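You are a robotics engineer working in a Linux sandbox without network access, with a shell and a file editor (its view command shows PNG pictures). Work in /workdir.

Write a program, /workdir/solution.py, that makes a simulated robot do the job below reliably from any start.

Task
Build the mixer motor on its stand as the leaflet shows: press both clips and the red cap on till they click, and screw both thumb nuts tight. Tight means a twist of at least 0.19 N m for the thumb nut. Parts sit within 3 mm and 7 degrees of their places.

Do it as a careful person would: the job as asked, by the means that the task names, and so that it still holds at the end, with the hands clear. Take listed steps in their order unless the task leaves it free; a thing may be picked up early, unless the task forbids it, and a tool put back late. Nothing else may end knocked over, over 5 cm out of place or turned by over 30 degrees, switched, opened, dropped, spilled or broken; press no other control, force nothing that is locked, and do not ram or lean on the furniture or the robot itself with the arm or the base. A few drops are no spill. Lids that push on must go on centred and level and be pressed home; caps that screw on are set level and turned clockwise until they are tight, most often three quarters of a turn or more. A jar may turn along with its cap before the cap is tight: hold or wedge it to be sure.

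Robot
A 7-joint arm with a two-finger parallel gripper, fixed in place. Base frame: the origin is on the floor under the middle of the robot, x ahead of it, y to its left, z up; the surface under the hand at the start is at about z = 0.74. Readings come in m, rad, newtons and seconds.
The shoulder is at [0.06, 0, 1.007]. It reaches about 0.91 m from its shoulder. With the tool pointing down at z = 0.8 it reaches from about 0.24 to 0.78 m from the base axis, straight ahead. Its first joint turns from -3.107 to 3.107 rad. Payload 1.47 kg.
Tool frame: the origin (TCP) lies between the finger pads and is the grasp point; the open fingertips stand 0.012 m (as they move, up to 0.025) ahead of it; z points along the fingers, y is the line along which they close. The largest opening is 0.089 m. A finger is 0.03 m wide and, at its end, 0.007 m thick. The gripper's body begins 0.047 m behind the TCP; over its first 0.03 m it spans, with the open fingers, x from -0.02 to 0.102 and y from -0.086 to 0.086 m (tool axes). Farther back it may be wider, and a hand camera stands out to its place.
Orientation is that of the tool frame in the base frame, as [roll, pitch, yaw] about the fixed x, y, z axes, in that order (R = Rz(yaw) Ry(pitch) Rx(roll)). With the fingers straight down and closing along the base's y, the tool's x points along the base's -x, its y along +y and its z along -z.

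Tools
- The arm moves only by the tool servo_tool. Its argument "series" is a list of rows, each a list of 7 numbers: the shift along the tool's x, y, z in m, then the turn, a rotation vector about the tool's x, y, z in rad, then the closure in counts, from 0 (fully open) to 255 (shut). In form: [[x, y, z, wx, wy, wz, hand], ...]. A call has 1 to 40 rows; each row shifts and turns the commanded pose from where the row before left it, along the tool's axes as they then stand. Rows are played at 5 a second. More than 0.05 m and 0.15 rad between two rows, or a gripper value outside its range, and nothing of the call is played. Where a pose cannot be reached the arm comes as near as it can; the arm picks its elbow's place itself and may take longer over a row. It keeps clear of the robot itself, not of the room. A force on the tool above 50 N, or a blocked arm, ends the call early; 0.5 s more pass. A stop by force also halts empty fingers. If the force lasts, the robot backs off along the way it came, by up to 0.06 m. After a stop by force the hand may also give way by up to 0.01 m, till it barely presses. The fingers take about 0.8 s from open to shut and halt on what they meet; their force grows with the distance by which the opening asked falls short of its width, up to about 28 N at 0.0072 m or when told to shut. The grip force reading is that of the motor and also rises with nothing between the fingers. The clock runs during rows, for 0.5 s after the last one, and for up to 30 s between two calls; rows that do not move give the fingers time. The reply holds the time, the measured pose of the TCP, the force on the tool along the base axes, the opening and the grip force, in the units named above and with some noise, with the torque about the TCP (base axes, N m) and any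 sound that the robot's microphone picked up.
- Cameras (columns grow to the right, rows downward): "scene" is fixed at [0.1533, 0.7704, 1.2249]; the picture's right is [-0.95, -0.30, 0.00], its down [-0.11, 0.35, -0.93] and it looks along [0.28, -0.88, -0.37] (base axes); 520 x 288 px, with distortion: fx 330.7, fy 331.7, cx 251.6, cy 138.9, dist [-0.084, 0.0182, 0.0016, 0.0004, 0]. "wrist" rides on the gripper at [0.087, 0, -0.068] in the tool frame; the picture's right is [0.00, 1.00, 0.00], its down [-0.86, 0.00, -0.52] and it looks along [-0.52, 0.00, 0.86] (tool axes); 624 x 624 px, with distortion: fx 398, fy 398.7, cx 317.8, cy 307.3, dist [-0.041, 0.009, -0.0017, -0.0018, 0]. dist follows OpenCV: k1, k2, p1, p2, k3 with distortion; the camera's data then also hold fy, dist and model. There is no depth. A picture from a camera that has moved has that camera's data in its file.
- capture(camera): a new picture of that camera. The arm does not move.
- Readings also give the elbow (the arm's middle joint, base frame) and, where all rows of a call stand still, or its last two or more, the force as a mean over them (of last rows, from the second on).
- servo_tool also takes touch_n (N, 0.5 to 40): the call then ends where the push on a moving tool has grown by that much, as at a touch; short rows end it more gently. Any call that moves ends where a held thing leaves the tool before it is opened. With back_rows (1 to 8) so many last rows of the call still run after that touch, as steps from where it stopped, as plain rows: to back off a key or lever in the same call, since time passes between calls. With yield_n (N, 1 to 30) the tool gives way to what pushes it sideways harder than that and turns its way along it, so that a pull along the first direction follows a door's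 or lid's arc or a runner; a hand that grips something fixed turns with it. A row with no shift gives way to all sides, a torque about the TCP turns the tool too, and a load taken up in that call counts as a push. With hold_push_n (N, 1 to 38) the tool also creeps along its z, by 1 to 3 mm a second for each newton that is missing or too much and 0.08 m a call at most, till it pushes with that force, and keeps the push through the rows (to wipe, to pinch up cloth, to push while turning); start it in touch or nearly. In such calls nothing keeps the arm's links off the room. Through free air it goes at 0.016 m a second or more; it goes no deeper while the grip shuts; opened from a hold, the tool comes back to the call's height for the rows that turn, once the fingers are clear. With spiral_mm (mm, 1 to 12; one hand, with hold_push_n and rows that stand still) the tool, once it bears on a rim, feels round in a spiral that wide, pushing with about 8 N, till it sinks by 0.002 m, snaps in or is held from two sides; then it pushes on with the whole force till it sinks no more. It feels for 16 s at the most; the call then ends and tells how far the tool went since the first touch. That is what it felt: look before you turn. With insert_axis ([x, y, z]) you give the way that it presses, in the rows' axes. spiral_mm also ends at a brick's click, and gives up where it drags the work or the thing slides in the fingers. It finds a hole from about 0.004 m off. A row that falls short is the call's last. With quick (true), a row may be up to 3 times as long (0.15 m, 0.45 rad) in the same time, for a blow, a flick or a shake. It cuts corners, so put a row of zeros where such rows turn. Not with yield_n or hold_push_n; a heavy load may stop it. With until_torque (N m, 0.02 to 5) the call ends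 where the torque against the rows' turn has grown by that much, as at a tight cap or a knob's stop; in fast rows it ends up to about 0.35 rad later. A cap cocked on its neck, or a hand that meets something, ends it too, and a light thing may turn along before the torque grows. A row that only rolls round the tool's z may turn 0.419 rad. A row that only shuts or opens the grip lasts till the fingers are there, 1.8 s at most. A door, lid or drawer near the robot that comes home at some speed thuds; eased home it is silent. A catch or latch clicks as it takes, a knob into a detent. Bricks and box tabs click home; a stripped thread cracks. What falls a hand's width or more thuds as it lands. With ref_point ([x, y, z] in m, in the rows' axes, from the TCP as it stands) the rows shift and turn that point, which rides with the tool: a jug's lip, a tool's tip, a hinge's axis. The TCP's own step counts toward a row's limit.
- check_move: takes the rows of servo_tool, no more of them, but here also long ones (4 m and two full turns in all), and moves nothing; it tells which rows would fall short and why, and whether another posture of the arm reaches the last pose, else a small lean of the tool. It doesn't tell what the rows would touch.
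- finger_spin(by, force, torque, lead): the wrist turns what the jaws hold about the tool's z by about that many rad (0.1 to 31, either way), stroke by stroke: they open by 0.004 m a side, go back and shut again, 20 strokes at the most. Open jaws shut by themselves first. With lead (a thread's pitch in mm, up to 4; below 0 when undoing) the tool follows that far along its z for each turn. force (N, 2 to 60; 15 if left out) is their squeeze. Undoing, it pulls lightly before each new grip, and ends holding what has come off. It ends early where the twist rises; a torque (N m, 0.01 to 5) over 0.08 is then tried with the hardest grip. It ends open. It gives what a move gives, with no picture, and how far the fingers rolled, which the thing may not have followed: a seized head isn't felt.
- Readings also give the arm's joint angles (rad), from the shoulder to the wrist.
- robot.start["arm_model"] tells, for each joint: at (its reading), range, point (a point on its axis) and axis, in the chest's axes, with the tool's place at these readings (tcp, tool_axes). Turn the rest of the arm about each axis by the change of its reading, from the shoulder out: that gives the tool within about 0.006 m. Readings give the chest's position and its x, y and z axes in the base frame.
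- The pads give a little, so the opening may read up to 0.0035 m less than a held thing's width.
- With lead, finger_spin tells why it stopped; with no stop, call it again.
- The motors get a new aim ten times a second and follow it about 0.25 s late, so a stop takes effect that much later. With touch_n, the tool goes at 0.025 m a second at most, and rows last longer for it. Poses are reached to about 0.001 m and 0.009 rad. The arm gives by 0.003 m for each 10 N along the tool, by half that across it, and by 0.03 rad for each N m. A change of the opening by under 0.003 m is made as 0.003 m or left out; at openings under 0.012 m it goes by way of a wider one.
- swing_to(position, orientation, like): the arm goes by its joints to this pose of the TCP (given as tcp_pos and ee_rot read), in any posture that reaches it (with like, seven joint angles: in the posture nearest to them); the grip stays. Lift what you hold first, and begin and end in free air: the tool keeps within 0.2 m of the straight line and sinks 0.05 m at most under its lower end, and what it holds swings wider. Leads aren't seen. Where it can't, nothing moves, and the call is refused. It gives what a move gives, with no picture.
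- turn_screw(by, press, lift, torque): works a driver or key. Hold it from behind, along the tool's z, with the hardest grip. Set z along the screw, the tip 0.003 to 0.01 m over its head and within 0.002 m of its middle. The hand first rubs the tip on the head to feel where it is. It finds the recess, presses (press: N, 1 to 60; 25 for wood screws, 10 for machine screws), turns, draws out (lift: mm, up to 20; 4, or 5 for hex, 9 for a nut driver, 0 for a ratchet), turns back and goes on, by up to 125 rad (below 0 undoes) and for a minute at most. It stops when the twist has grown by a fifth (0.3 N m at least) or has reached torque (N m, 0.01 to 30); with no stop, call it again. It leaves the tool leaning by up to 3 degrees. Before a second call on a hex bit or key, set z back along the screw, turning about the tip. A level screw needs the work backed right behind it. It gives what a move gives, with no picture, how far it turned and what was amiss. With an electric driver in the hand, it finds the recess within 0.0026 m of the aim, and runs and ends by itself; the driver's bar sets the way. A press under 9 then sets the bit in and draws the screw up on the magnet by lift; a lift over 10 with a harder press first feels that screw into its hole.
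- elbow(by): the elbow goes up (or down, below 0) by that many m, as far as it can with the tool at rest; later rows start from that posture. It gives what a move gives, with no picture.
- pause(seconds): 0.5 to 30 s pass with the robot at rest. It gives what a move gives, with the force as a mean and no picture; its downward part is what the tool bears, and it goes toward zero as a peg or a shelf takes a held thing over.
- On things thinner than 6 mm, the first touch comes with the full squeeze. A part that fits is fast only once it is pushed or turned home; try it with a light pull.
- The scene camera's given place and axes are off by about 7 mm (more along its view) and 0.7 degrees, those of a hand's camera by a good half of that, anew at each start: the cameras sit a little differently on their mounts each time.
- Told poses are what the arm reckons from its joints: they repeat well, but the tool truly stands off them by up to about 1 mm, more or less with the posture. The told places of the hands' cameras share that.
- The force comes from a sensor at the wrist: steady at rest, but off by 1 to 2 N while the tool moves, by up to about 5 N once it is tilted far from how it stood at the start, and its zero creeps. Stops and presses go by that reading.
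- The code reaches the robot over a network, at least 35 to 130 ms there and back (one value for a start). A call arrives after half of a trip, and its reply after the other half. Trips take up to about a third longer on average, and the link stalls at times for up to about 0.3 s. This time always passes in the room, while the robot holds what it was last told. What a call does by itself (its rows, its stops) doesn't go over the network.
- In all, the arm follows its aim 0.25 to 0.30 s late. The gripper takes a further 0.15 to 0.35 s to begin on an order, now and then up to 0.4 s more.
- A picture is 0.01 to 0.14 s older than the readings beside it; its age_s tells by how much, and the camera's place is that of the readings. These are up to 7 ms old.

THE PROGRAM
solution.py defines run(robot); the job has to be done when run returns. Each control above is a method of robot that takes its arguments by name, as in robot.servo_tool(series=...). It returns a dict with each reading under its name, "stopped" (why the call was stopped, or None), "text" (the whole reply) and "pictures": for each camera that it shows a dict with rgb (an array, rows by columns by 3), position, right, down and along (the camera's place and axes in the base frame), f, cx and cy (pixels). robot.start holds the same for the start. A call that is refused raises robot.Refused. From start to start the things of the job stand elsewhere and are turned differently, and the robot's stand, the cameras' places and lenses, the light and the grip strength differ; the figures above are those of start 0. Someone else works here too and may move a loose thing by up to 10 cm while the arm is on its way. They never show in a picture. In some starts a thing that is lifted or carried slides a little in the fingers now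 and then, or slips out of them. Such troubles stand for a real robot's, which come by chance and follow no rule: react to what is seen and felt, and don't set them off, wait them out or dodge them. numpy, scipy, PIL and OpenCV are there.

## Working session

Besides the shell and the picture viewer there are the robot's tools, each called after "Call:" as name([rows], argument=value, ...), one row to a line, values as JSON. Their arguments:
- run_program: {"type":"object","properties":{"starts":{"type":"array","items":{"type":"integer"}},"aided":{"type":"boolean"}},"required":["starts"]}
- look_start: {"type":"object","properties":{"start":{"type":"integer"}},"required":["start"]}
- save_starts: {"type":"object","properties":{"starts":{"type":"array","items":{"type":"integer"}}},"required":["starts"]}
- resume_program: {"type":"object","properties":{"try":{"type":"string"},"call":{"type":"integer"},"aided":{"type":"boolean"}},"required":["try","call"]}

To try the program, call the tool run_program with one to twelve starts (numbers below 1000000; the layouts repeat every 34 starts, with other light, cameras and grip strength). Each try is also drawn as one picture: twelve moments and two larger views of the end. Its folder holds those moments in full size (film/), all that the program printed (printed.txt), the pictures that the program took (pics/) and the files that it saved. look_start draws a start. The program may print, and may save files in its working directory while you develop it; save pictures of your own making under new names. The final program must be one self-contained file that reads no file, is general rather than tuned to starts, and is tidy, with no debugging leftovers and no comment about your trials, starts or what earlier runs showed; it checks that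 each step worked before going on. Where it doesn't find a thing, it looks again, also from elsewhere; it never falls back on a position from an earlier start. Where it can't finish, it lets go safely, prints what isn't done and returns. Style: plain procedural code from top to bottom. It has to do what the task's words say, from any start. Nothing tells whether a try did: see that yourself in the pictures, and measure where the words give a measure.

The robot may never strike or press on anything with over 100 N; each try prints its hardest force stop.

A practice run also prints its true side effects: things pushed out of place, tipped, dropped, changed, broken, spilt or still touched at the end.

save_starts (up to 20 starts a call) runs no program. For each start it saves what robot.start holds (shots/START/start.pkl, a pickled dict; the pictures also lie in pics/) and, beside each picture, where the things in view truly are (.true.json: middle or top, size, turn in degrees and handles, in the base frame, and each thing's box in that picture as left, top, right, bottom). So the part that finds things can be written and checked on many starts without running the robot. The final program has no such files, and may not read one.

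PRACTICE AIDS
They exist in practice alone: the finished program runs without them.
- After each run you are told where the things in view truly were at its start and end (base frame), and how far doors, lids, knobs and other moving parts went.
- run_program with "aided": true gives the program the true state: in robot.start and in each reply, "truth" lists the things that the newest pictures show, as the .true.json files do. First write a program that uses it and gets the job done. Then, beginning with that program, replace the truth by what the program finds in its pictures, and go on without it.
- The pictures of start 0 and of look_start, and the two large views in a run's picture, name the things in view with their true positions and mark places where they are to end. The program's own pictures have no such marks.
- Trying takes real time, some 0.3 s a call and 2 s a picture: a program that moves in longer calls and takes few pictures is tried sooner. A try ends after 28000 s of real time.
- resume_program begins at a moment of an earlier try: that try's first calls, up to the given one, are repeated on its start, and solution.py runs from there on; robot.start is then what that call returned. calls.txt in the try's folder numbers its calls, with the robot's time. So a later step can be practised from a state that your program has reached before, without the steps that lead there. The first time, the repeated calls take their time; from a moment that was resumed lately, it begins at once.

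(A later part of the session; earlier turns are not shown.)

```bash
cd /workdir && wc -l src/*.py && cat src/10_geometry.py src/20_models.py
```

```text
  185 src/10_geometry.py
  149 src/20_models.py
  184 src/30_vision.py
  235 src/40_arm.py
  236 src/45_find.py
  135 src/50_look.py
  184 src/60_plan.py
 1308 total
"""Builds the mixer motor on its stand. Lengths are in millimetres, angles in degrees."""
import functools
import itertools
from types import SimpleNamespace as Record

import cv2
import numpy as np
from scipy.optimize import least_squares
from scipy.spatial.transform import Rotation

# ---------------------------------------------------------------- poses and solids

X, Y, Z = np.eye(3)
DOWN = np.diag([-1.0, 1.0, -1.0])


def unit(v):
    return v / np.maximum(np.linalg.norm(v, axis=-1, keepdims=True), 1e-12)


def rot(axis, degrees):
    return cv2.Rodrigues(unit(np.asarray(axis, float)) * np.radians(degrees))[0]


def rotvec(R):
    return Rotation.from_matrix(R).as_rotvec()


def angle_of(R):
    return np.degrees(np.arccos(np.clip((np.trace(R[:3, :3]) - 1) / 2, -1, 1)))


def between(a, b):
    return np.degrees(np.arccos(np.clip(unit(a) @ unit(b), -1, 1)))


def turn_onto(a, b):
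    """The shortest rotation that takes direction a to direction b."""
    axis = np.cross(a, b)
    if np.linalg.norm(axis) < 1e-9:
        axis = np.cross(a, X if abs(a[0]) < 0.9 else Y)
    return rot(axis, between(a, b))


def frame(p=(0, 0, 0), R=None):
    T = np.eye(4)
    T[:3, 3] = p
    if R is not None:
        T[:3, :3] = R
    return T


def inverse(T):
    return frame(-T[:3, :3].T @ T[:3, 3], T[:3, :3].T)


def apply(T, points):
    return np.asarray(points, float) @ T[:3, :3].T + T[:3, 3]


def shifted(T, by):
    return frame(T[:3, 3] + by, T[:3, :3])


def heading(v):
    return np.degrees(np.arctan2(v[1], v[0]))


def box(x0, x1, y0, y1, z0, z1):
    return "box", (min(x0, x1), max(x0, x1), min(y0, y1), max(y0, y1), z0, z1)


def tube(outer, inner, z0, z1, x=0.0, y=0.0):
    return "tube", (x, y, outer, inner, z0, z1)


def distance_to(solids, P):
    """Signed distance of points from a union of solids."""
    best = np.full(P.shape[:-1], np.inf)
    x, y, z = P[..., 0], P[..., 1], P[..., 2]
    for kind, (a, b, c, d, z0, z1) in solids:
        dz = np.maximum(z0 - z, z - z1)
        if kind == "box":
            dx, dy = np.maximum(a - x, x - b), np.maximum(c - y, y - d)
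        else:
            r = np.hypot(x - a, y - b)
            dx = dy = np.maximum(r - c, d - r) if d else r - c
        far = np.maximum(dx, 0) ** 2 + np.maximum(dz, 0) ** 2
        if kind == "box":
            far = far + np.maximum(dy, 0) ** 2
        best = np.minimum(best, np.sqrt(far) + np.minimum(np.maximum(np.maximum(dx, dy), dz), 0))
    return best


def hidden(solids, P, eye, skin=0.12):
    """Tells for each point whether a solid stands between it and the eye."""
    D = eye - P
    D = np.where(np.abs(D) < 1e-9, 1e-9, D)
    cut = np.zeros(len(P), bool)

    def slab(axis, low, high):
        s, t = (low + skin - P[:, axis]) / D[:, axis], (high - skin - P[:, axis]) / D[:, axis]
        return np.minimum(s, t), np.maximum(s, t)

    def disc(x, y, radius):
        px, py = P[:, 0] - x, P[:, 1] - y
        square = D[:, 0] ** 2 + D[:, 1] ** 2
        middle = -(px * D[:, 0] + py * D[:, 1]) / square
        half = np.sqrt(np.maximum(middle ** 2 - (px ** 2 + py ** 2 - radius ** 2) / square, 0))
        return middle - half, middle + half

    for kind, (a, b, c, d, z0, z1) in solids:
        spans = [slab(2, z0, z1)] + ([slab(0, a, b), slab(1, c, d)] if kind == "box" else [disc(a, b, c - skin)])
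        enter = np.maximum(np.max([s[0] for s in spans], 0), 0)
        leave = np.minimum(np.min([s[1] for s in spans], 0), 1)
        meets = enter < leave
        if kind == "tube" and d:
            bore = disc(a, b, d + skin)
            meets &= (enter < bore[0]) | (leave > bore[1])
        cut |= meets
    return cut


def sharp_edges(solids, step):
    """Points on the edges of a union of solids, with the edges' directions."""
    points, ways = [], []
    for kind, (a, b, c, d, z0, z1) in solids:
        if kind == "box":
            limits = np.array([[a, b], [c, d], [z0, z1]])
            for axis, i, j in itertools.product(range(3), range(2), range(2)):
                n = max(int((limits[axis, 1] - limits[axis, 0]) / step), 1)
                P = np.zeros((n, 3))
                P[:, axis] = np.interp((np.arange(n) + 0.5) / n, [0, 1], limits[axis])
                P[:, axis - 1], P[:, axis - 2] = limits[axis - 1, i], limits[axis - 2, j]
                points.append(P)
                ways.append(np.tile(np.eye(3)[axis], (n, 1)))
        else:
            for radius, z in itertools.product((c, d) if d else (c,), (z0, z1)):
                t = np.linspace(0, 2 * np.pi, 4 * max(int(1.57 * radius / step), 3), endpoint=False)
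                points.append(np.c_[a + radius * np.cos(t), b + radius * np.sin(t), z + 0 * t])
                ways.append(np.c_[-np.sin(t), np.cos(t), 0 * t])
    P, W = np.vstack(points), np.vstack(ways)
    u = np.where(np.abs(W[:, 2:]) > 0.5, X, Z)
    v = np.cross(W, u)
    filled = sum(distance_to(solids, P + 0.15 * (i * u + j * v)) < 0 for i in (-1, 1) for j in (-1, 1))
    keep = filled % 2 == 1
    return P[keep], W[keep]


def flanks(solids, eye, step):
    """Points on the lines along which round solids turn away from the eye."""
    points = [np.zeros((0, 3))]
    for kind, (x, y, radius, _, z0, z1) in solids:
        away = np.hypot(eye[0] - x, eye[1] - y)
        if kind == "tube" and away > 1.05 * radius and z1 - z0 >= step:
            n = int((z1 - z0) / step)
            z = z0 + (np.arange(n) + 0.5) / n * (z1 - z0)
            for side in (-1, 1):
                t = np.arctan2(eye[1] - y, eye[0] - x) + side * np.arccos(radius / away)
                points.append(np.c_[x + radius * np.cos(t) + 0 * z, y + radius * np.sin(t) + 0 * z, z])
    return np.vstack(points)


def skin_points(solids, step):
    """Points spread over the surface of a union of solids."""
    points = []
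    for kind, (a, b, c, d, z0, z1) in solids:
        def spread(low, high):
            return np.linspace(low, high, int((high - low) / step) + 2)
        if kind == "box":
            points.append(np.stack(np.meshgrid(spread(a, b), spread(c, d), spread(z0, z1)), -1).reshape(-1, 3))
        else:
            for radius in spread(d, c):
                t, z = np.meshgrid(np.linspace(0, 2 * np.pi, int(6.3 * radius / step) + 6)[1:], spread(z0, z1))
                points.append(np.c_[a + radius * np.cos(t.ravel()), b + radius * np.sin(t.ravel()), z.ravel()])
    P = np.vstack(points)
    return P[distance_to(solids, P) > -0.2]


def shape(solids, step, soft=()):
    """A model for fitting. Soft solids take up room, but have no clear edges."""
    points, ways = sharp_edges(solids, step)
    return Record(solids=solids + list(soft), edged=solids, step=step, points=points, ways=ways)


# ---------------------------------------------------------------- shapes of the fixtures, the hand and the parts
# Bench axes: the origin is on the mat under the stand's middle, x runs through the studs, y toward the leaflet.

MAT_HEIGHT = 740.0
STUD, STUD_TOP = 38.0, 148.0
SIDES = (-1, 1)

STAND = shape(
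    [box(-65, 65, -45, 45, 0, 6), tube(32, 14, 6, 22), tube(14, 5.4, 6, 16)]
    + [s for k in SIDES for s in (box(k * 29, k * 46, -8, 8, 6, 22), tube(2.9, 0, 22, STUD_TOP, k * STUD))]
    + [tube(4.3, 0, 6, 10, i * 56, j * 36) for i in SIDES for j in SIDES], 2.5)
LABEL = box(-35, 35, -45, -31, 0, 6.3)
BOARD = shape([box(-130, 130, -110, 110, 0, 9), tube(17, 5.3, 9, 27, 87.5, 67),
               tube(2.5, 0, 9, 18, -100, 70), tube(2.5, 0, 9, 18, -40, 70)], 4)
LEAFLET = [box(-210, 210, 0, 328, -200, 0)]
LEAFLET_FOOT = Record(solids=[], edged=[], step=5, ways=np.array(([X] * 50 + [Y] * 60) * 2), points=np.array(
    [p for margin in (0, 7.5) for p in [(x, margin, 0) for x in range(-196, 200, 8)]
     + [(k * (210 - margin), y, 0) for k in SIDES for y in range(10, 130, 4)]], float))
BOARD_NEAR = frame((-245, -35, 0))
LEAFLET_NEAR = frame((19, 92.5, 5), rot(X, 53.2))
MAT_LOW, MAT_HIGH = np.array([-440.0, -205.0]), np.array([440.0, 292.0])

BODY = [box(-22, 22, -50, 50, -75, -47), box(-31, 31, -51, 51, -115, -75), box(-38, 38, -48, 48, -152, -115),
        box(-56, -28, -18, 18, -124, -78), box(68, 107, -15, 15, -100, -63), box(30, 75, -7, 7, -130, -88),
        tube(39, 0, -200, -150), box(-11, 11, -57, -35, -181, -158)]


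def tip_ahead(opening):
    """How far the fingertips stand ahead of the TCP; they swing on 55 mm links."""
    return np.sqrt(55 ** 2 - (opening / 2 - 9) ** 2) - 29.9


def fingers(opening):
    y, z = opening / 2, tip_ahead(opening)
    return [s for k in SIDES for s in (box(-15, 15, k * y, k * (y + 6.5), z - 19, z),
                                       box(-15.5, 15.5, k * y, k * (y + 11.5), z - 42, z - 19))]


def linkage(opening):
    y, z = opening / 2, tip_ahead(opening)
    swing = np.arcsin((y - 9) / 55) + 0.515
    corner_y, corner_z = 36 + 54.4 * np.sin(swing), 54.4 * np.cos(swing) - 91
    return [s for k in SIDES for s in (box(-16, 16, k * y, k * (y + 22), z - 53, z - 39),
                                       box(-16, 16, k * (y + 5), k * (y + 34), z - 70, z - 49),
                                       box(-8, 8, k * 35, k * corner_y, corner_z - 20, corner_z + 14))]


def ears(z0, z1):
    return [s for k in SIDES for s in (tube(7, 3.3, z0, z1, k * STUD), box(k * 28.5, k * 32, -4, 4, z0, z1))]


def grip(centre, across, width, reach, cost=0.0):
    """A place to pinch: its middle, the line of closing (None: any line across the part's axis) and the width.

    reach gives the half sizes of the faces that the pads may touch, level and upright.
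    """
    return Record(centre=np.array(centre, float), across=across, width=width, reach=reach, cost=cost)


def ring_grips(z0, z1, ear_cost):
    middle, half = (z0 + z1) / 2, (z1 - z0) / 2
    return [grip((0, 0, middle), rot(Z, a) @ Y, 59, (0, half), abs(a) / 20) for a in (0, -20, 20, -38, 38)] + [
        grip((k * STUD, 0, middle), rot(Z, a) @ Y, 14, (0, half), ear_cost) for k in SIDES for a in (0, -30, 30)]


def kind_of(name, count, solids, colours, spot, rests, grips, round_=False, flips=(), soft=()):
    """colours: all that the part shows; spot: a telling colour, its radius and its heights over the ground;
    rests: the part's directions that may point up as it lies; flips: half turns that leave it the same."""
    model = shape(solids, 1.0 if count > 1 else 1.8, soft)
    top = max(size[5] for _, size in model.solids)
    middle = frame((0, 0, top / 2))
    skin = skin_points(model.solids, 2)
    radius = np.linalg.norm(skin - middle[:3, 3], axis=1).max()
    return Record(name=name, count=count, model=model, top=top, skin=skin,
                  radius=radius, middle=middle[:3, 3], anchor=Z * (top / 2 if top < 100 else 100), colours=colours.split(), spot=spot, grips=grips, round=round_, turns={},
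                  rests=[unit(np.array(up, float)) for up in rests],
                  same=[np.eye(4)] + [middle @ frame(R=rot(axis, 180)) @ inverse(middle) for axis in flips])


ON_EAR = (0.59, 0.81, 0)
CAP = kind_of("red cap", 1, [tube(20, 17.6, 0, 11), tube(20, 0, 11, 13)], "red", ("red", 19, (10,)), [Z, -Z, X],
              [grip((0, 0, 6.5), None, 40, (0, 6))], True)
PLATE = kind_of(
    "brush plate", 1,
    [tube(29.4, 12.4, 0, 4)] + ears(0, 4) + [s for k in SIDES for s in (
        tube(7.5, 5.9, 4, 10.5, k * 21.5), box(-8, 8, k * 27, k * 32.4, 0, 4), box(-5.2, 5.2, k * 30.3, k * 31.5, 4, 11.5),
        box(-6.3, -5.2, k * 12.7, k * 31.5, 4, 11.5), box(5.2, 6.3, k * 12.7, k * 31.5, 4, 11.5))],
    "brown copper brass", ("brown", 28, (4,)), [Z, -Z],
    [grip((0, 0, 7.8), Y, 63, (6, 3.7))] + [grip((0, k * 22, 7.8), X, 12.6, (9, 3.7), 2) for k in SIDES]
    + [grip((k * 21.5, 0, 7.2), rot(Z, a) @ Y, 15, (0, 3.2), 2) for k in SIDES for a in (0, -30, 30)], flips=[Z])
BAFFLE = kind_of("air baffle", 1, [tube(29.5, 26.7, 0, 30)] + ears(0, 30), "dark", ("dark", 32, (20,)), [Z, ON_EAR],
                 ring_grips(0, 30, 4), flips=[Z, X, Y])
STATOR = kind_of("stator", 1, [tube(29.4, 19, 9, 45)] + ears(9, 45), "copper dark light", ("dark light copper", 30, (40,)),
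                 [Z, ON_EAR], ring_grips(9, 45, 0)[:5], flips=[Z, X, Y],
                 soft=[tube(4, 0, 0, 54, *(rot(Z, a) @ Y * 22 * k)[:2]) for k in SIDES for a in (-45, -22, 0, 22, 45)])
ARMATURE = kind_of(
    "armature", 1,
    [tube(5, 0, 0, 14.5), tube(6.4, 0, 14.5, 22), tube(24.6, 0, 22, 28.5), tube(17.4, 0, 42, 80),
     tube(11, 0, 97, 120.3), tube(6.3, 0, 120.3, 128), tube(5, 0, 128, 139.6)],
    "copper brown dark light", ("copper", 14, (100, 70, 18)), [Z, (1, 0, -0.13)],
    [grip((0, 0, 108.5), None, 22, (0, 11)), grip((0, 0, 61), None, 35, (0, 18), 2)], True,
    soft=[tube(14, 0, 28.5, 42), tube(15.5, 0, 80, 89), tube(10, 0, 89, 97)])
COLLAR = kind_of("collar", 1, [tube(29.6, 26, 0, 18)] + ears(0, 18), "light", ("light", 32, (14,)), [Z, ON_EAR],
                 ring_grips(0, 18, 4), flips=[Z, X, Y])
BRIDGE = kind_of(
    "bridge", 1,
    [tube(17, 14, 22, 33), tube(14, 7, 22, 27.5)]
    + [s for k in SIDES for s in (tube(7, 3.3, 0, 27, k * STUD), box(k * 15, k * 33.5, -5.9, 5.9, 22, 27))],
    "light", ("light", 18, (28, 8)), [Z, -Z, (0, 1, -0.4)],
    [grip((0, 0, 27.5), rot(Z, a) @ Y, 34, (0, 5.5), abs(a) / 20) for a in (0, -22, 22, -45, 45)]
    + [grip((k * STUD, 0, 13.5), rot(Z, a) @ Y, 14, (0, 13), 5) for k in SIDES for a in (0, -30, 30, -60, 60)], flips=[Z])
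NUT = kind_of("thumb nut", 2, [tube(12.7, 3.2, 17, 28), tube(6, 3.2, 0, 17)], "brass", ("brass", 12, (22, 8)),
              [Z, -Z, X, (1, 0, 0.39)], [grip((0, 0, 22.5), None, 25.4, (0, 5.5)), grip((0, 0, 8), None, 12, (0, 8), 1)], True)
BEARING = kind_of("bearing", 2, [tube(13, 11.1, 0, 8), tube(11.1, 7.1, 0.3, 7.7), tube(7.1, 5.1, 0, 8)],
                  "blue light dark", ("blue", 11, (8,)), [Z, X], [grip((0, 0, 4), None, 26, (0, 4))], True, [X])
CLIP = kind_of("clip", 2, [box(-8.8, 8.8, -6.5, 6.5, 11.3, 13)] + [box(k * 7.1, k * 8.8, -6.5, 6.5, 0, 11.3) for k in SIDES],
               "blue", ("blue", 9, (9,)), [Z, -Z, X, Y],
               [grip((0, 0, 6.5), X, 17.6, (6.5, 6.5))] + [grip((k * 8, 0, 6.5), Y, 13, (0.8, 6.5), 1) for k in SIDES], flips=[Z])
CHOKE = kind_of("choke", 2, [tube(5.3, 0, 0, 18)], "copper brown dark light", ("copper brown dark light", 6.5, (10,)), [Z, X],
                [grip((0, 0, 9), None, 10.6, (0, 9))], True, [X])
BRUSH = kind_of("brush", 2, [box(-3.95, 3.95, -8.4, 8.4, 0, 16)], "dark", ("dark", 8, (10,)), [Z, Y, X],
                [grip((0, 0, 8), X, 8, (8.4, 8)), grip((0, 0, 8), Y, 16.8, (4, 8), 1)], flips=[Z, X, Y])
KINDS = [CAP, PLATE, ARMATURE, BAFFLE, STATOR, COLLAR, BRIDGE, NUT, BEARING, CLIP, BRUSH, CHOKE]


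def seat_for(kind, x, y, z, fall):
    """Where a part belongs; fall is how far above that it may be let go."""
    return Record(kind=kind, pose=frame((x, y, z)), fall=fall)


SEATS = ([seat_for(BEARING, 0, 0, 16, 4.5), seat_for(ARMATURE, 0, 0, 9.5, 1), seat_for(BAFFLE, 0, 0, 22, 48),
          seat_for(STATOR, 0, 0, 43, 16), seat_for(COLLAR, 0, 0, 88, 4), seat_for(PLATE, 0, 0, 106, 3)]
         + [seat_for(CHOKE, k * 21.5, 0, 110, 2) for k in SIDES] + [seat_for(BRUSH, 0, k * 21, 110, 2) for k in SIDES]
         + [seat_for(CLIP, 0, k * 22, 115, 2) for k in SIDES]
         + [seat_for(BRIDGE, 0, 0, 110, 3), seat_for(BEARING, 0, 0, 137.5, 3), seat_for(CAP, 0, 0, 137, 2)]
         + [seat_for(NUT, k * STUD, 0, 137, 1) for k in SIDES])


def middle_of(kind, T):
    return apply(T, kind.middle)


def difference(kind, A, B):
    """The distance and the angle between two poses of a part, not counting turns that leave it the same."""
    turns = [(inverse(A) @ B @ S)[:3, :3] for S in kind.same]
    angle = min(between(Z, R[:, 2]) if kind.round else angle_of(R) for R in turns)
    return np.linalg.norm(middle_of(kind, A) - middle_of(kind, B)), angle
```

```bash
cd /workdir && cat src/30_vision.py src/40_arm.py
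```

```text
# ---------------------------------------------------------------- cameras and edge fitting

def make_view(picture):
    """A picture with its told camera pose and a copy prepared for finding edges."""
    axes = np.array([picture["right"], picture["down"], picture["along"]], float).T
    rgb = np.ascontiguousarray(picture["rgb"][..., :3], np.uint8)
    told = frame(np.array(picture["position"]) * 1000, Rotation.from_matrix(axes).as_matrix())
    return Record(rgb=rgb, told=told, pose=told, dist=np.array(picture.get("dist", [0] * 5), float),
                  focal=np.array([picture["f"], picture.get("fy", picture["f"])], float),
                  centre=np.array([picture["cx"], picture["cy"]], float),
                  tone=cv2.GaussianBlur(np.sqrt(rgb.astype(np.float32) + 12) * 20, (0, 0), 0.7), blockers=[], colours=None, fields={})


def project(view, points):
    C = (np.asarray(points, float) - view.pose[:3, 3]) @ view.pose[:3, :3]
    depth = np.maximum(C[..., 2], 1)
    x, y = np.clip(C[..., 0] / depth, -2, 2), np.clip(C[..., 1] / depth, -2, 2)
    k1, k2, p1, p2, k3 = view.dist
    r = x * x + y * y
    grow = 1 + r * (k1 + r * (k2 + r * k3))
    bent = [x * grow + 2 * p1 * x * y + p2 * (r + 2 * x * x), y * grow + p1 * (r + 2 * y * y) + 2 * p2 * x * y]
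    return np.stack(bent, -1) * view.focal + view.centre


def on_level(view, pixels, z):
    """Where the sight lines through pixels meet the level z."""
    K = np.array([[view.focal[0], 0, view.centre[0]], [0, view.focal[1], view.centre[1]], [0, 0, 1]])
    flat = cv2.undistortPoints(np.array(pixels, float).reshape(-1, 1, 2), K, view.dist)[:, 0]
    rays = np.c_[flat, np.ones(len(flat))] @ view.pose[:3, :3].T
    eye = view.pose[:3, 3]
    return eye + rays * ((z - eye[2]) / np.minimum(rays[:, 2], -1e-3))[:, None]


def in_picture(view, pixels, border=4):
    return np.all((pixels > border) & (pixels < np.array(view.rgb.shape[1::-1]) - 1 - border), -1)


def sample(image, pixels):
    flat = np.asarray(pixels, np.float32).reshape(-1, 2)
    padded = np.resize(flat, (-(-len(flat) // 1000) or 1, 1000, 2))
    values = cv2.remap(image, padded, None, cv2.INTER_LINEAR, borderMode=cv2.BORDER_REPLICATE)
    return values.reshape((-1,) + image.shape[2:])[:len(flat)].reshape(pixels.shape[:-1] + image.shape[2:])


def unblocked(view, points):
    """Tells which points are in the picture and not behind the fingers or another known thing."""
    free = in_picture(view, project(view, points))
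    for solids, T in view.blockers:
        back = inverse(T)
        free &= ~hidden(solids, apply(back, points), apply(back, view.pose[:3, 3]))
    return free


def seen_edges(model, T, view):
    """The model's edge points that the view shows, in the model's axes, with the edges' directions."""
    eye = apply(inverse(T), view.pose[:3, 3])
    sides = flanks(model.edged, eye, model.step)
    P, W = np.vstack([model.points, sides]), np.vstack([model.ways, np.tile(Z, (len(sides), 1))])
    keep = ~hidden(model.solids, P, eye) & (np.linalg.norm(np.cross(W, unit(eye - P)), axis=1) > 0.2)
    P, W = P[keep], W[keep]
    keep = unblocked(view, apply(T, P))
    return P[keep], W[keep]


def edge_pixels(view, T, P, W):
    pixels = project(view, apply(T, P))
    along = unit(project(view, apply(T, P + 0.2 * W)) - pixels)
    return pixels, along[:, ::-1] * [1, -1]


def nearest_edges(view, pixels, normals, reach):
    """Offset, along each normal, of the clearest edge near a pixel, and how sure that edge is."""
    steps = np.arange(-reach - 1, reach + 1.01, 0.5)
    line = pixels[:, None] + normals[:, None] * steps[:, None]
    along = (normals[:, ::-1] * [1, -1])[:, None]
    profile = (sample(view.tone, line) + sample(view.tone, line + along) + sample(view.tone, line - along)) / 3
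    slope = np.sqrt(((profile[:, 2:] - profile[:, :-2]) ** 2).mean(-1))
    left, middle, right, steps = slope[:, :-2], slope[:, 1:-1], slope[:, 2:], steps[2:-2]
    sure = middle ** 2 / (middle ** 2 + 5.0 ** 2) * ((middle >= left) & (middle > right))
    best = np.argmax(sure * middle ** 0.3 * np.exp(-0.8 * (steps / reach) ** 2), 1)
    rows = np.arange(len(best))
    a, b, c = left[rows, best], middle[rows, best], right[rows, best]
    return steps[best] + 0.25 * np.clip((a - c) / np.minimum(a - 2 * b + c, -1e-6), -1, 1), sure[rows, best]


def nudged(T, step):
    """T moved by a shift (mm) and a turn (degrees) about its own origin, both in base axes."""
    return frame(T[:3, 3] + step[:3], cv2.Rodrigues(np.radians(step[3:]))[0] @ T[:3, :3])


def edge_equations(view, T, P, W, reach):
    """How each edge pixel moves with the pose, how far it has to move, and its weight."""
    pixels, normals = edge_pixels(view, T, P, W)
    offset, sure = nearest_edges(view, pixels, normals, reach)
    world = apply(T, P)
    by_shift = np.stack([((project(view, world + 0.1 * e) - pixels) * normals).sum(1) * 10 for e in np.eye(3)], 1)
    by_turn = np.radians(np.cross(world - T[:3, 3], by_shift))
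    return np.c_[by_shift, by_turn], offset, sure


def fit(model, T, views, slack, reaches=(5, 4, 3, 2, 2), axes=None, pivot=(0, 0, 0)):
    """Moves the pose T till the model's edges lie on the pictures' edges.

    slack is the doubt in T: three shifts and three turns about the pivot, along `axes` if these are given.
    Returns the pose and the share of the edge points that found an edge.
    """
    both = np.kron(np.eye(2), np.eye(3) if axes is None else axes)
    prior = both @ np.diag(3 / np.maximum(np.array(slack, float), 1e-3) ** 2) @ both.T
    moved, match, edges = np.zeros(6), 0.0, []
    for turn, reach in enumerate(reaches):
        if turn % 2 == 0:
            edges = [(view, *seen_edges(model, T, view)) for view in views]
        found = [edge_equations(view, T @ frame(pivot), P - pivot, W, reach) for view, P, W in edges if len(P)]
        if not found:
            return T, 0.0
        J, offset, sure = (np.concatenate(column) for column in zip(*found))
        step = np.zeros(6)
        for width in (0.6, 0.4, 0.3):
            weight = sure / (1 + ((offset - J @ step) / (width * reach)) ** 2) ** 2
            step = np.linalg.solve(J.T * weight @ J + prior, J.T * weight @ offset - prior @ moved)
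        T, moved = nudged(T @ frame(pivot), step) @ inverse(frame(pivot)), moved + step
        match = np.sum(sure * np.exp(-0.5 * ((offset - J @ step) / 0.8) ** 2)) / (len(sure) + 5)
    return T, match


def edge_field(view, blur):
    """For each pixel, how clearly an edge runs there and (as a doubled angle) which way it faces."""
    if blur in view.fields:
        return view.fields[blur]
    gx, gy = (cv2.Sobel(view.tone, cv2.CV_32F, dx, 1 - dx, scale=0.125) for dx in (1, 0))
    xx, yy, xy = (gx * gx).mean(-1), (gy * gy).mean(-1), (gx * gy).mean(-1)
    field = cv2.GaussianBlur(np.dstack([xx - yy, 2 * xy]) / (xx + yy + 6.0 ** 2)[..., None], (0, 0), blur)
    return view.fields.setdefault(blur, field.view(np.complex64)[..., 0])


def sweep(model, poses, views, radius, spacing, blur=1.0):
    """Slides each pose over a level patch; gives its best place there, best first, as (score, pose)."""
    line = np.arange(-radius, radius + spacing / 2, spacing)
    grid = np.array([(x, y, 0) for x in line for y in line if np.hypot(x, y) <= radius + 0.1])
    fields = [edge_field(view, blur) for view in views]
    found = []
    for T in poses:
        score, count = np.zeros(len(grid)), 20
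        for view, field in zip(views, fields):
            P, W = seen_edges(model, T, view)
            if len(P) < 8:
                continue
            skip = len(P) // 120 + 1
            pixels, normals = edge_pixels(view, T, P[::skip], W[::skip])
            middle = apply(T, P.mean(0))
            at = np.rint(pixels + (project(view, middle + grid) - project(view, middle))[:, None]).astype(np.int32)
            values = field[at[..., 1].clip(0, field.shape[0] - 1), at[..., 0].clip(0, field.shape[1] - 1)]
            score += skip * (values @ (normals[:, 0] - 1j * normals[:, 1]).astype(np.complex64) ** 2).real
            count += len(P)
        found.append((score.max() / count, shifted(T, grid[score.argmax()])))
    return sorted(found, key=lambda pair: -pair[0])


def plan_view(view, image, low, high, z, cell):
    """The picture laid flat on the level z, and the place of each of its cells."""
    x, y = np.meshgrid(np.arange(low[0], high[0], cell), np.arange(low[1], high[1], cell))
    places = np.dstack([x, y, z + 0 * x])
    pixels = project(view, places)
    return sample(image, pixels), places, in_picture(view, pixels)


def find_stand(view, shoulder):
    """Finds the stand by its bright disc, then by all of its edges."""
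    x, y = np.meshgrid(np.arange(-42, 43, 2.0), np.arange(-42, 43, 2.0))
    r = np.hypot(x, y)
    disc, round_it = (r > 16) & (r < 30), (r > 34) & (r < 42)
    kernel = (disc / disc.sum() - round_it / round_it.sum()).astype(np.float32)
    below = view.pose[:2, 3]
    flat, places, valid = plan_view(view, view.tone.min(-1), below - 500, below + 500, 20, 2.0)
    glow = cv2.filter2D(flat, -1, kernel) * cv2.erode(valid.astype(np.uint8), np.ones((45, 45)))
    peaks = (glow == cv2.dilate(glow, np.ones((25, 25)))) & (glow > 10)
    best = (None, 0.0)
    for place in places[peaks][np.argsort(-glow[peaks])[:6]]:
        poses = [frame(place - 20 * Z, rot(Z, heading(place - shoulder) - 90 + yaw)) for yaw in range(-90, 90, 3)]
        T = sweep(STAND, poses, [view], 6, 1.5)[0][1]
        best = max(best, fit(STAND, T, [view], (5, 5, 2, 0, 0, 4), (3, 3, 2, 2)), key=lambda pair: pair[1])
    return best


# ---------------------------------------------------------------- the arm's kinematics

def forward(job, joints):
    """The tool's pose on the bench, the Jacobian, and a point and the direction of each joint's axis."""
    arm, T = job.arm, job.from_base @ job.arm.chest
    points, axes = np.zeros((7, 3)), np.zeros((7, 3))
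    for i in range(7):
        points[i], axes[i] = T[:3, :3] @ arm.points[i] + T[:3, 3], T[:3, :3] @ arm.axes[i]
        R = cv2.Rodrigues(arm.axes[i] * (joints[i] - arm.at[i]))[0]
        T = T @ frame(arm.points[i] - R @ arm.points[i], R)
    T = T @ arm.tool
    return T, np.vstack([np.cross(axes, T[:3, 3] - points).T, 250 * axes.T]), points, axes


def posture(job, T):
    """Joint angles with the elbow up that put the tool at T, or None if it is out of comfortable reach."""
    based = inverse(job.from_base) @ T
    out = based[:3, 3] - 245 * based[:3, 2] - job.arm.chest[:3, 3] - job.arm.points[1]
    if np.linalg.norm(out) > 735:
        return None
    upright = turn_onto(based[:3, 2], -Z) @ based[:3, :3]
    roll = (heading(out) - heading(upright[:, 0]) + 180) % 360 - 180
    joints = np.array([np.radians(heading(out)), 0.3, 0, 1.9, 0, 0.9, np.radians(roll)])
    low, high = job.arm.limits.T + [[0.12], [-0.12]]
    low[[3, 4, 6]], high[[3, 4, 6]] = (0.5, -1.9, -2.8), (2.9, 1.9, 2.8)
    for _ in range(30):
        now, J, _, _ = forward(job, joints)
        error = np.r_[T[:3, 3] - now[:3, 3], 250 * cv2.Rodrigues(T[:3, :3] @ now[:3, :3].T)[0][:, 0]]
        if np.linalg.norm(error) < 0.5:
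            return joints
        J[:, 2] = 0
        step = np.linalg.solve(J.T @ J + 200 * np.eye(7), J.T @ error)
        joints = np.clip(joints + step * min(1, 0.5 / np.abs(step).max()), low, high)
    return None


def shoulder_place(job):
    return apply(job.from_base @ job.arm.chest, job.arm.points[1])


def shoulder_way(job, point):
    """The level direction from the shoulder to a point."""
    return unit((point - shoulder_place(job)) * (1, 1, 0))


def forearm_points(job, joints):
    """Middles of the balls, FOREARM in radius, that enclose the wrist and the forearm."""
    T, _, points, axes = forward(job, joints)
    wrist, flange = points[5], apply(T, (0, 0, -215))
    return np.array([flange, (flange + wrist) / 2, wrist + 25 * axes[5], wrist - 25 * axes[5]]
                    + [wrist - length * axes[4] for length in (50, 100, 170, 250)])


# ---------------------------------------------------------------- the map of what stands on the bench

MAP_LOW, MAP_SIZE = np.array([-700.0, -420.0]), (1400, 760)
FOREARM = 56


@functools.lru_cache(None)
def outer_points(solids, step):
    return skin_points(solids, step)


@functools.lru_cache(None)
def hand_points(opening):
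    """Points on the fingers, and on the rest of the hand."""
    pads = skin_points(fingers(opening), 2.5)
    return pads.astype(np.float32), np.vstack([skin_points(linkage(opening), 5), outer_points(tuple(BODY), 6)]).astype(np.float32)


def add_to_map(heights, solids, T):
    P = apply(T, outer_points(tuple(solids), 1.0))
    at = np.rint(P[:, :2] - MAP_LOW).astype(int).clip(0, np.array(MAP_SIZE) - 1)
    np.maximum.at(heights, (at[:, 0], at[:, 1]), P[:, 2].astype(np.float32))


def fixture_map(job):
    """Heights, in cells of 1 mm, of the stand, the board, the leaflet, the wall and the next benches."""
    heights = np.zeros(MAP_SIZE, np.float32)
    face = [box(*LEAFLET[0][1][:4], -1, 0)]
    for solids, T in ((STAND.solids, np.eye(4)), (BOARD.solids, job.board), (face, job.leaflet)):
        add_to_map(heights, solids, T)
    heights = cv2.morphologyEx(heights, cv2.MORPH_CLOSE, np.ones((3, 3)))
    x, y = MAP_LOW[0] + np.arange(MAP_SIZE[0]), MAP_LOW[1] + np.arange(MAP_SIZE[1])
    heights[np.ix_(np.abs(x) > MAT_HIGH[0] + 70, y > MAT_LOW[1])] = 90
    heights[np.ix_(np.abs(x) > MAT_HIGH[0] + 70, y > 90)] = 280
    heights[:, y > MAT_HIGH[1]] = 2000
    return heights


def widened(heights, by):
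    """The map with everything grown sideways."""
    if by > 12:
        coarse = widened(cv2.dilate(heights, np.ones((5, 5)))[2::5, 2::5], round(by / 5))
        return np.repeat(np.repeat(coarse, 5, 0), 5, 1)
    return cv2.dilate(heights, cv2.getStructuringElement(cv2.MORPH_ELLIPSE, (2 * by + 1, 2 * by + 1)))


def obstacles(job, without=(), extra=(), over=None):
    """A map of everything but the given parts, or another map with more on it.

    Called with a margin, the result gives the heights grown sideways by that.
    """
    heights = (over(0) if over else job.floor).copy()
    loose = [p for p in job.parts if not over and p.pose is not None and not any(p is q for q in without)]
    for solids, T in [(p.kind.model.solids, p.pose) for p in loose] + list(extra):
        add_to_map(heights, solids, T)
    return functools.lru_cache(None)(functools.partial(widened, heights))


def height_over(heights, points):
    """The least height of the points over the map (along the last axis but one)."""
    i = (points[..., 0] - (MAP_LOW[0] - 0.5)).astype(np.int32).clip(0, MAP_SIZE[0] - 1)
    j = (points[..., 1] - (MAP_LOW[1] - 0.5)).astype(np.int32).clip(0, MAP_SIZE[1] - 1)
    return (points[..., 2] - heights[i, j]).min(-1)


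def arm_room(job, ground, joints):
    return height_over(ground(FOREARM), forearm_points(job, joints)) - FOREARM


# ---------------------------------------------------------------- moving

def give_up(why):
    """Breaks off the present attempt."""
    raise RuntimeError(why)


def note(job, reply):
    job.reply = reply
    if "tcp_pos" in reply:
        R = Rotation.from_euler("xyz", reply["ee_rot"]).as_matrix()
        job.tool = job.from_base @ frame(np.array(reply["tcp_pos"]) * 1000, R)
        job.opening = reply["grip_width"] * 1000
        job.joints = np.array(reply["joint angles"])
    return reply


def counts_for(opening):
    return int(np.clip(round(255 - opening * 2.85), 0, 255))


def rows_to(job, start, goal, stride):
    turn = rotvec(start[:3, :3].T @ goal[:3, :3])
    shift = goal[:3, 3] - start[:3, 3]
    n = int(max(np.linalg.norm(shift) / stride, np.linalg.norm(turn) / 0.14)) + 1
    return [[*((start[:3, :3] @ cv2.Rodrigues(turn * i / n)[0]).T @ shift / n / 1000).tolist(),
             *(turn / n).tolist(), job.closure] for i in range(n)]


def glide(job, *goals, stride=45.0, settle=0, **options):
    """Moves the tool through the goals on straight lines. Tells whether it got there without a stop."""
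    rows = [row for start, goal in zip((job.aim,) + goals, goals) for row in rows_to(job, start, goal, stride)]
    rows += [[0.0] * 6 + [job.closure]] * settle
    for first in range(0, len(rows), 40):
        if note(job, job.robot.servo_tool(series=rows[first:first + 40], **options))["stopped"]:
            line = unit(goals[-1][:3, 3] - job.aim[:3, 3])
            on_line = shifted(job.aim, line * (line @ (job.tool[:3, 3] - job.aim[:3, 3])))
            near = np.linalg.norm(on_line[:3, 3] - job.tool[:3, 3]) < 2 and angle_of(inverse(on_line) @ job.tool) < 1
            job.aim = on_line if near else job.tool
            return False
    job.aim = goals[-1]
    return True


def set_fingers(job, opening):
    job.closure = counts_for(opening)
    note(job, job.robot.servo_tool(series=[[0.0] * 6 + [job.closure]]))


def swing(job, T, joints):
    based = inverse(job.from_base) @ T
    try:
        reply = job.robot.swing_to(position=(based[:3, 3] / 1000).tolist(), like=joints.tolist(),
                                   orientation=Rotation.from_matrix(based[:3, :3]).as_euler("xyz").tolist())
    except job.robot.Refused:
        way = np.linspace(job.joints, joints, 3 + int(np.abs(joints - job.joints).max() * 5))[1:-1]
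        return glide(job, *[forward(job, q)[0] for q in way], T) or give_up(job.reply["stopped"])
    job.aim = job.tool if note(job, reply)["stopped"] else T
    if reply["stopped"]:
        give_up(f"a swing was stopped: {reply['stopped']}")


def raised(job, T, z):
    """T lifted to the height z, and drawn toward the shoulder as far as it takes to stay in reach."""
    inward = -shoulder_way(job, T[:3, 3])
    for pull in (0, 10, 20, 35, 55, 80, -20, -50):
        high = shifted(T, max(z - T[2, 3], 0) * Z + pull * inward)
        joints = posture(job, high)
        if joints is not None:
            return high, joints
    return None, None


def load_points(job):
    """Points on the hand and on what it holds, in the tool's axes."""
    points = [p[::3] for opening in (job.opening, (255 - job.closure) / 2.85) for p in hand_points(round(opening))]
    if job.held:
        points.append(apply(job.in_hand, outer_points(tuple(job.held.kind.model.solids), 4)))
    return np.vstack(points)


def travel(job, goal):
    """Brings the tool to a pose in free air: up, across by the joints, and down."""
    ground, points = obstacles(job, [job.held]), load_points(job)
    tallest = max([p.kind.top for p in job.parts if not p.fitted and p is not job.held] + [40])

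    def room(T):
        return height_over(ground(10), apply(T, points)) - 12

    if angle_of(inverse(job.aim) @ goal) < 1 and np.linalg.norm(goal[:3, 3] - job.aim[:3, 3]) < 170:
        line = [shifted(job.aim, f * (goal[:3, 3] - job.aim[:3, 3])) for f in np.linspace(0, 1, 12)]
        if min(map(room, line)) > 0:
            return glide(job, goal) or give_up(job.reply["stopped"])
    over = [tallest + 15 - (points @ T[2, :3]).min() for T in (job.aim, goal)]
    for z in range(0, 480, 20):
        high, joints = raised(job, goal, max(z, over[1]))
        start, first = raised(job, job.aim, max(z, over[0]))
        if start is None or start[2, 3] < job.aim[2, 3] + 0.1:
            start, first = shifted(job.aim, max(max(z, over[0]) - job.aim[2, 3], 0) * Z), job.joints
        if high is None:
            continue
        way = np.linspace(first, joints, 6 + int(np.abs(joints - first).max() * 14))
        if all(room(forward(job, q)[0]) > 0 and arm_room(job, ground, q) > 5 for q in way):
            break
    else:
        give_up("no free way for the arm")
    if np.linalg.norm(start[:3, 3] - job.aim[:3, 3]) > 0.1:
        glide(job, start) or give_up(job.reply["stopped"])
    swing(job, high, joints)
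    if np.linalg.norm(goal[:3, 3] - high[:3, 3]) > 0.1:
        glide(job, goal) or give_up(job.reply["stopped"])
```

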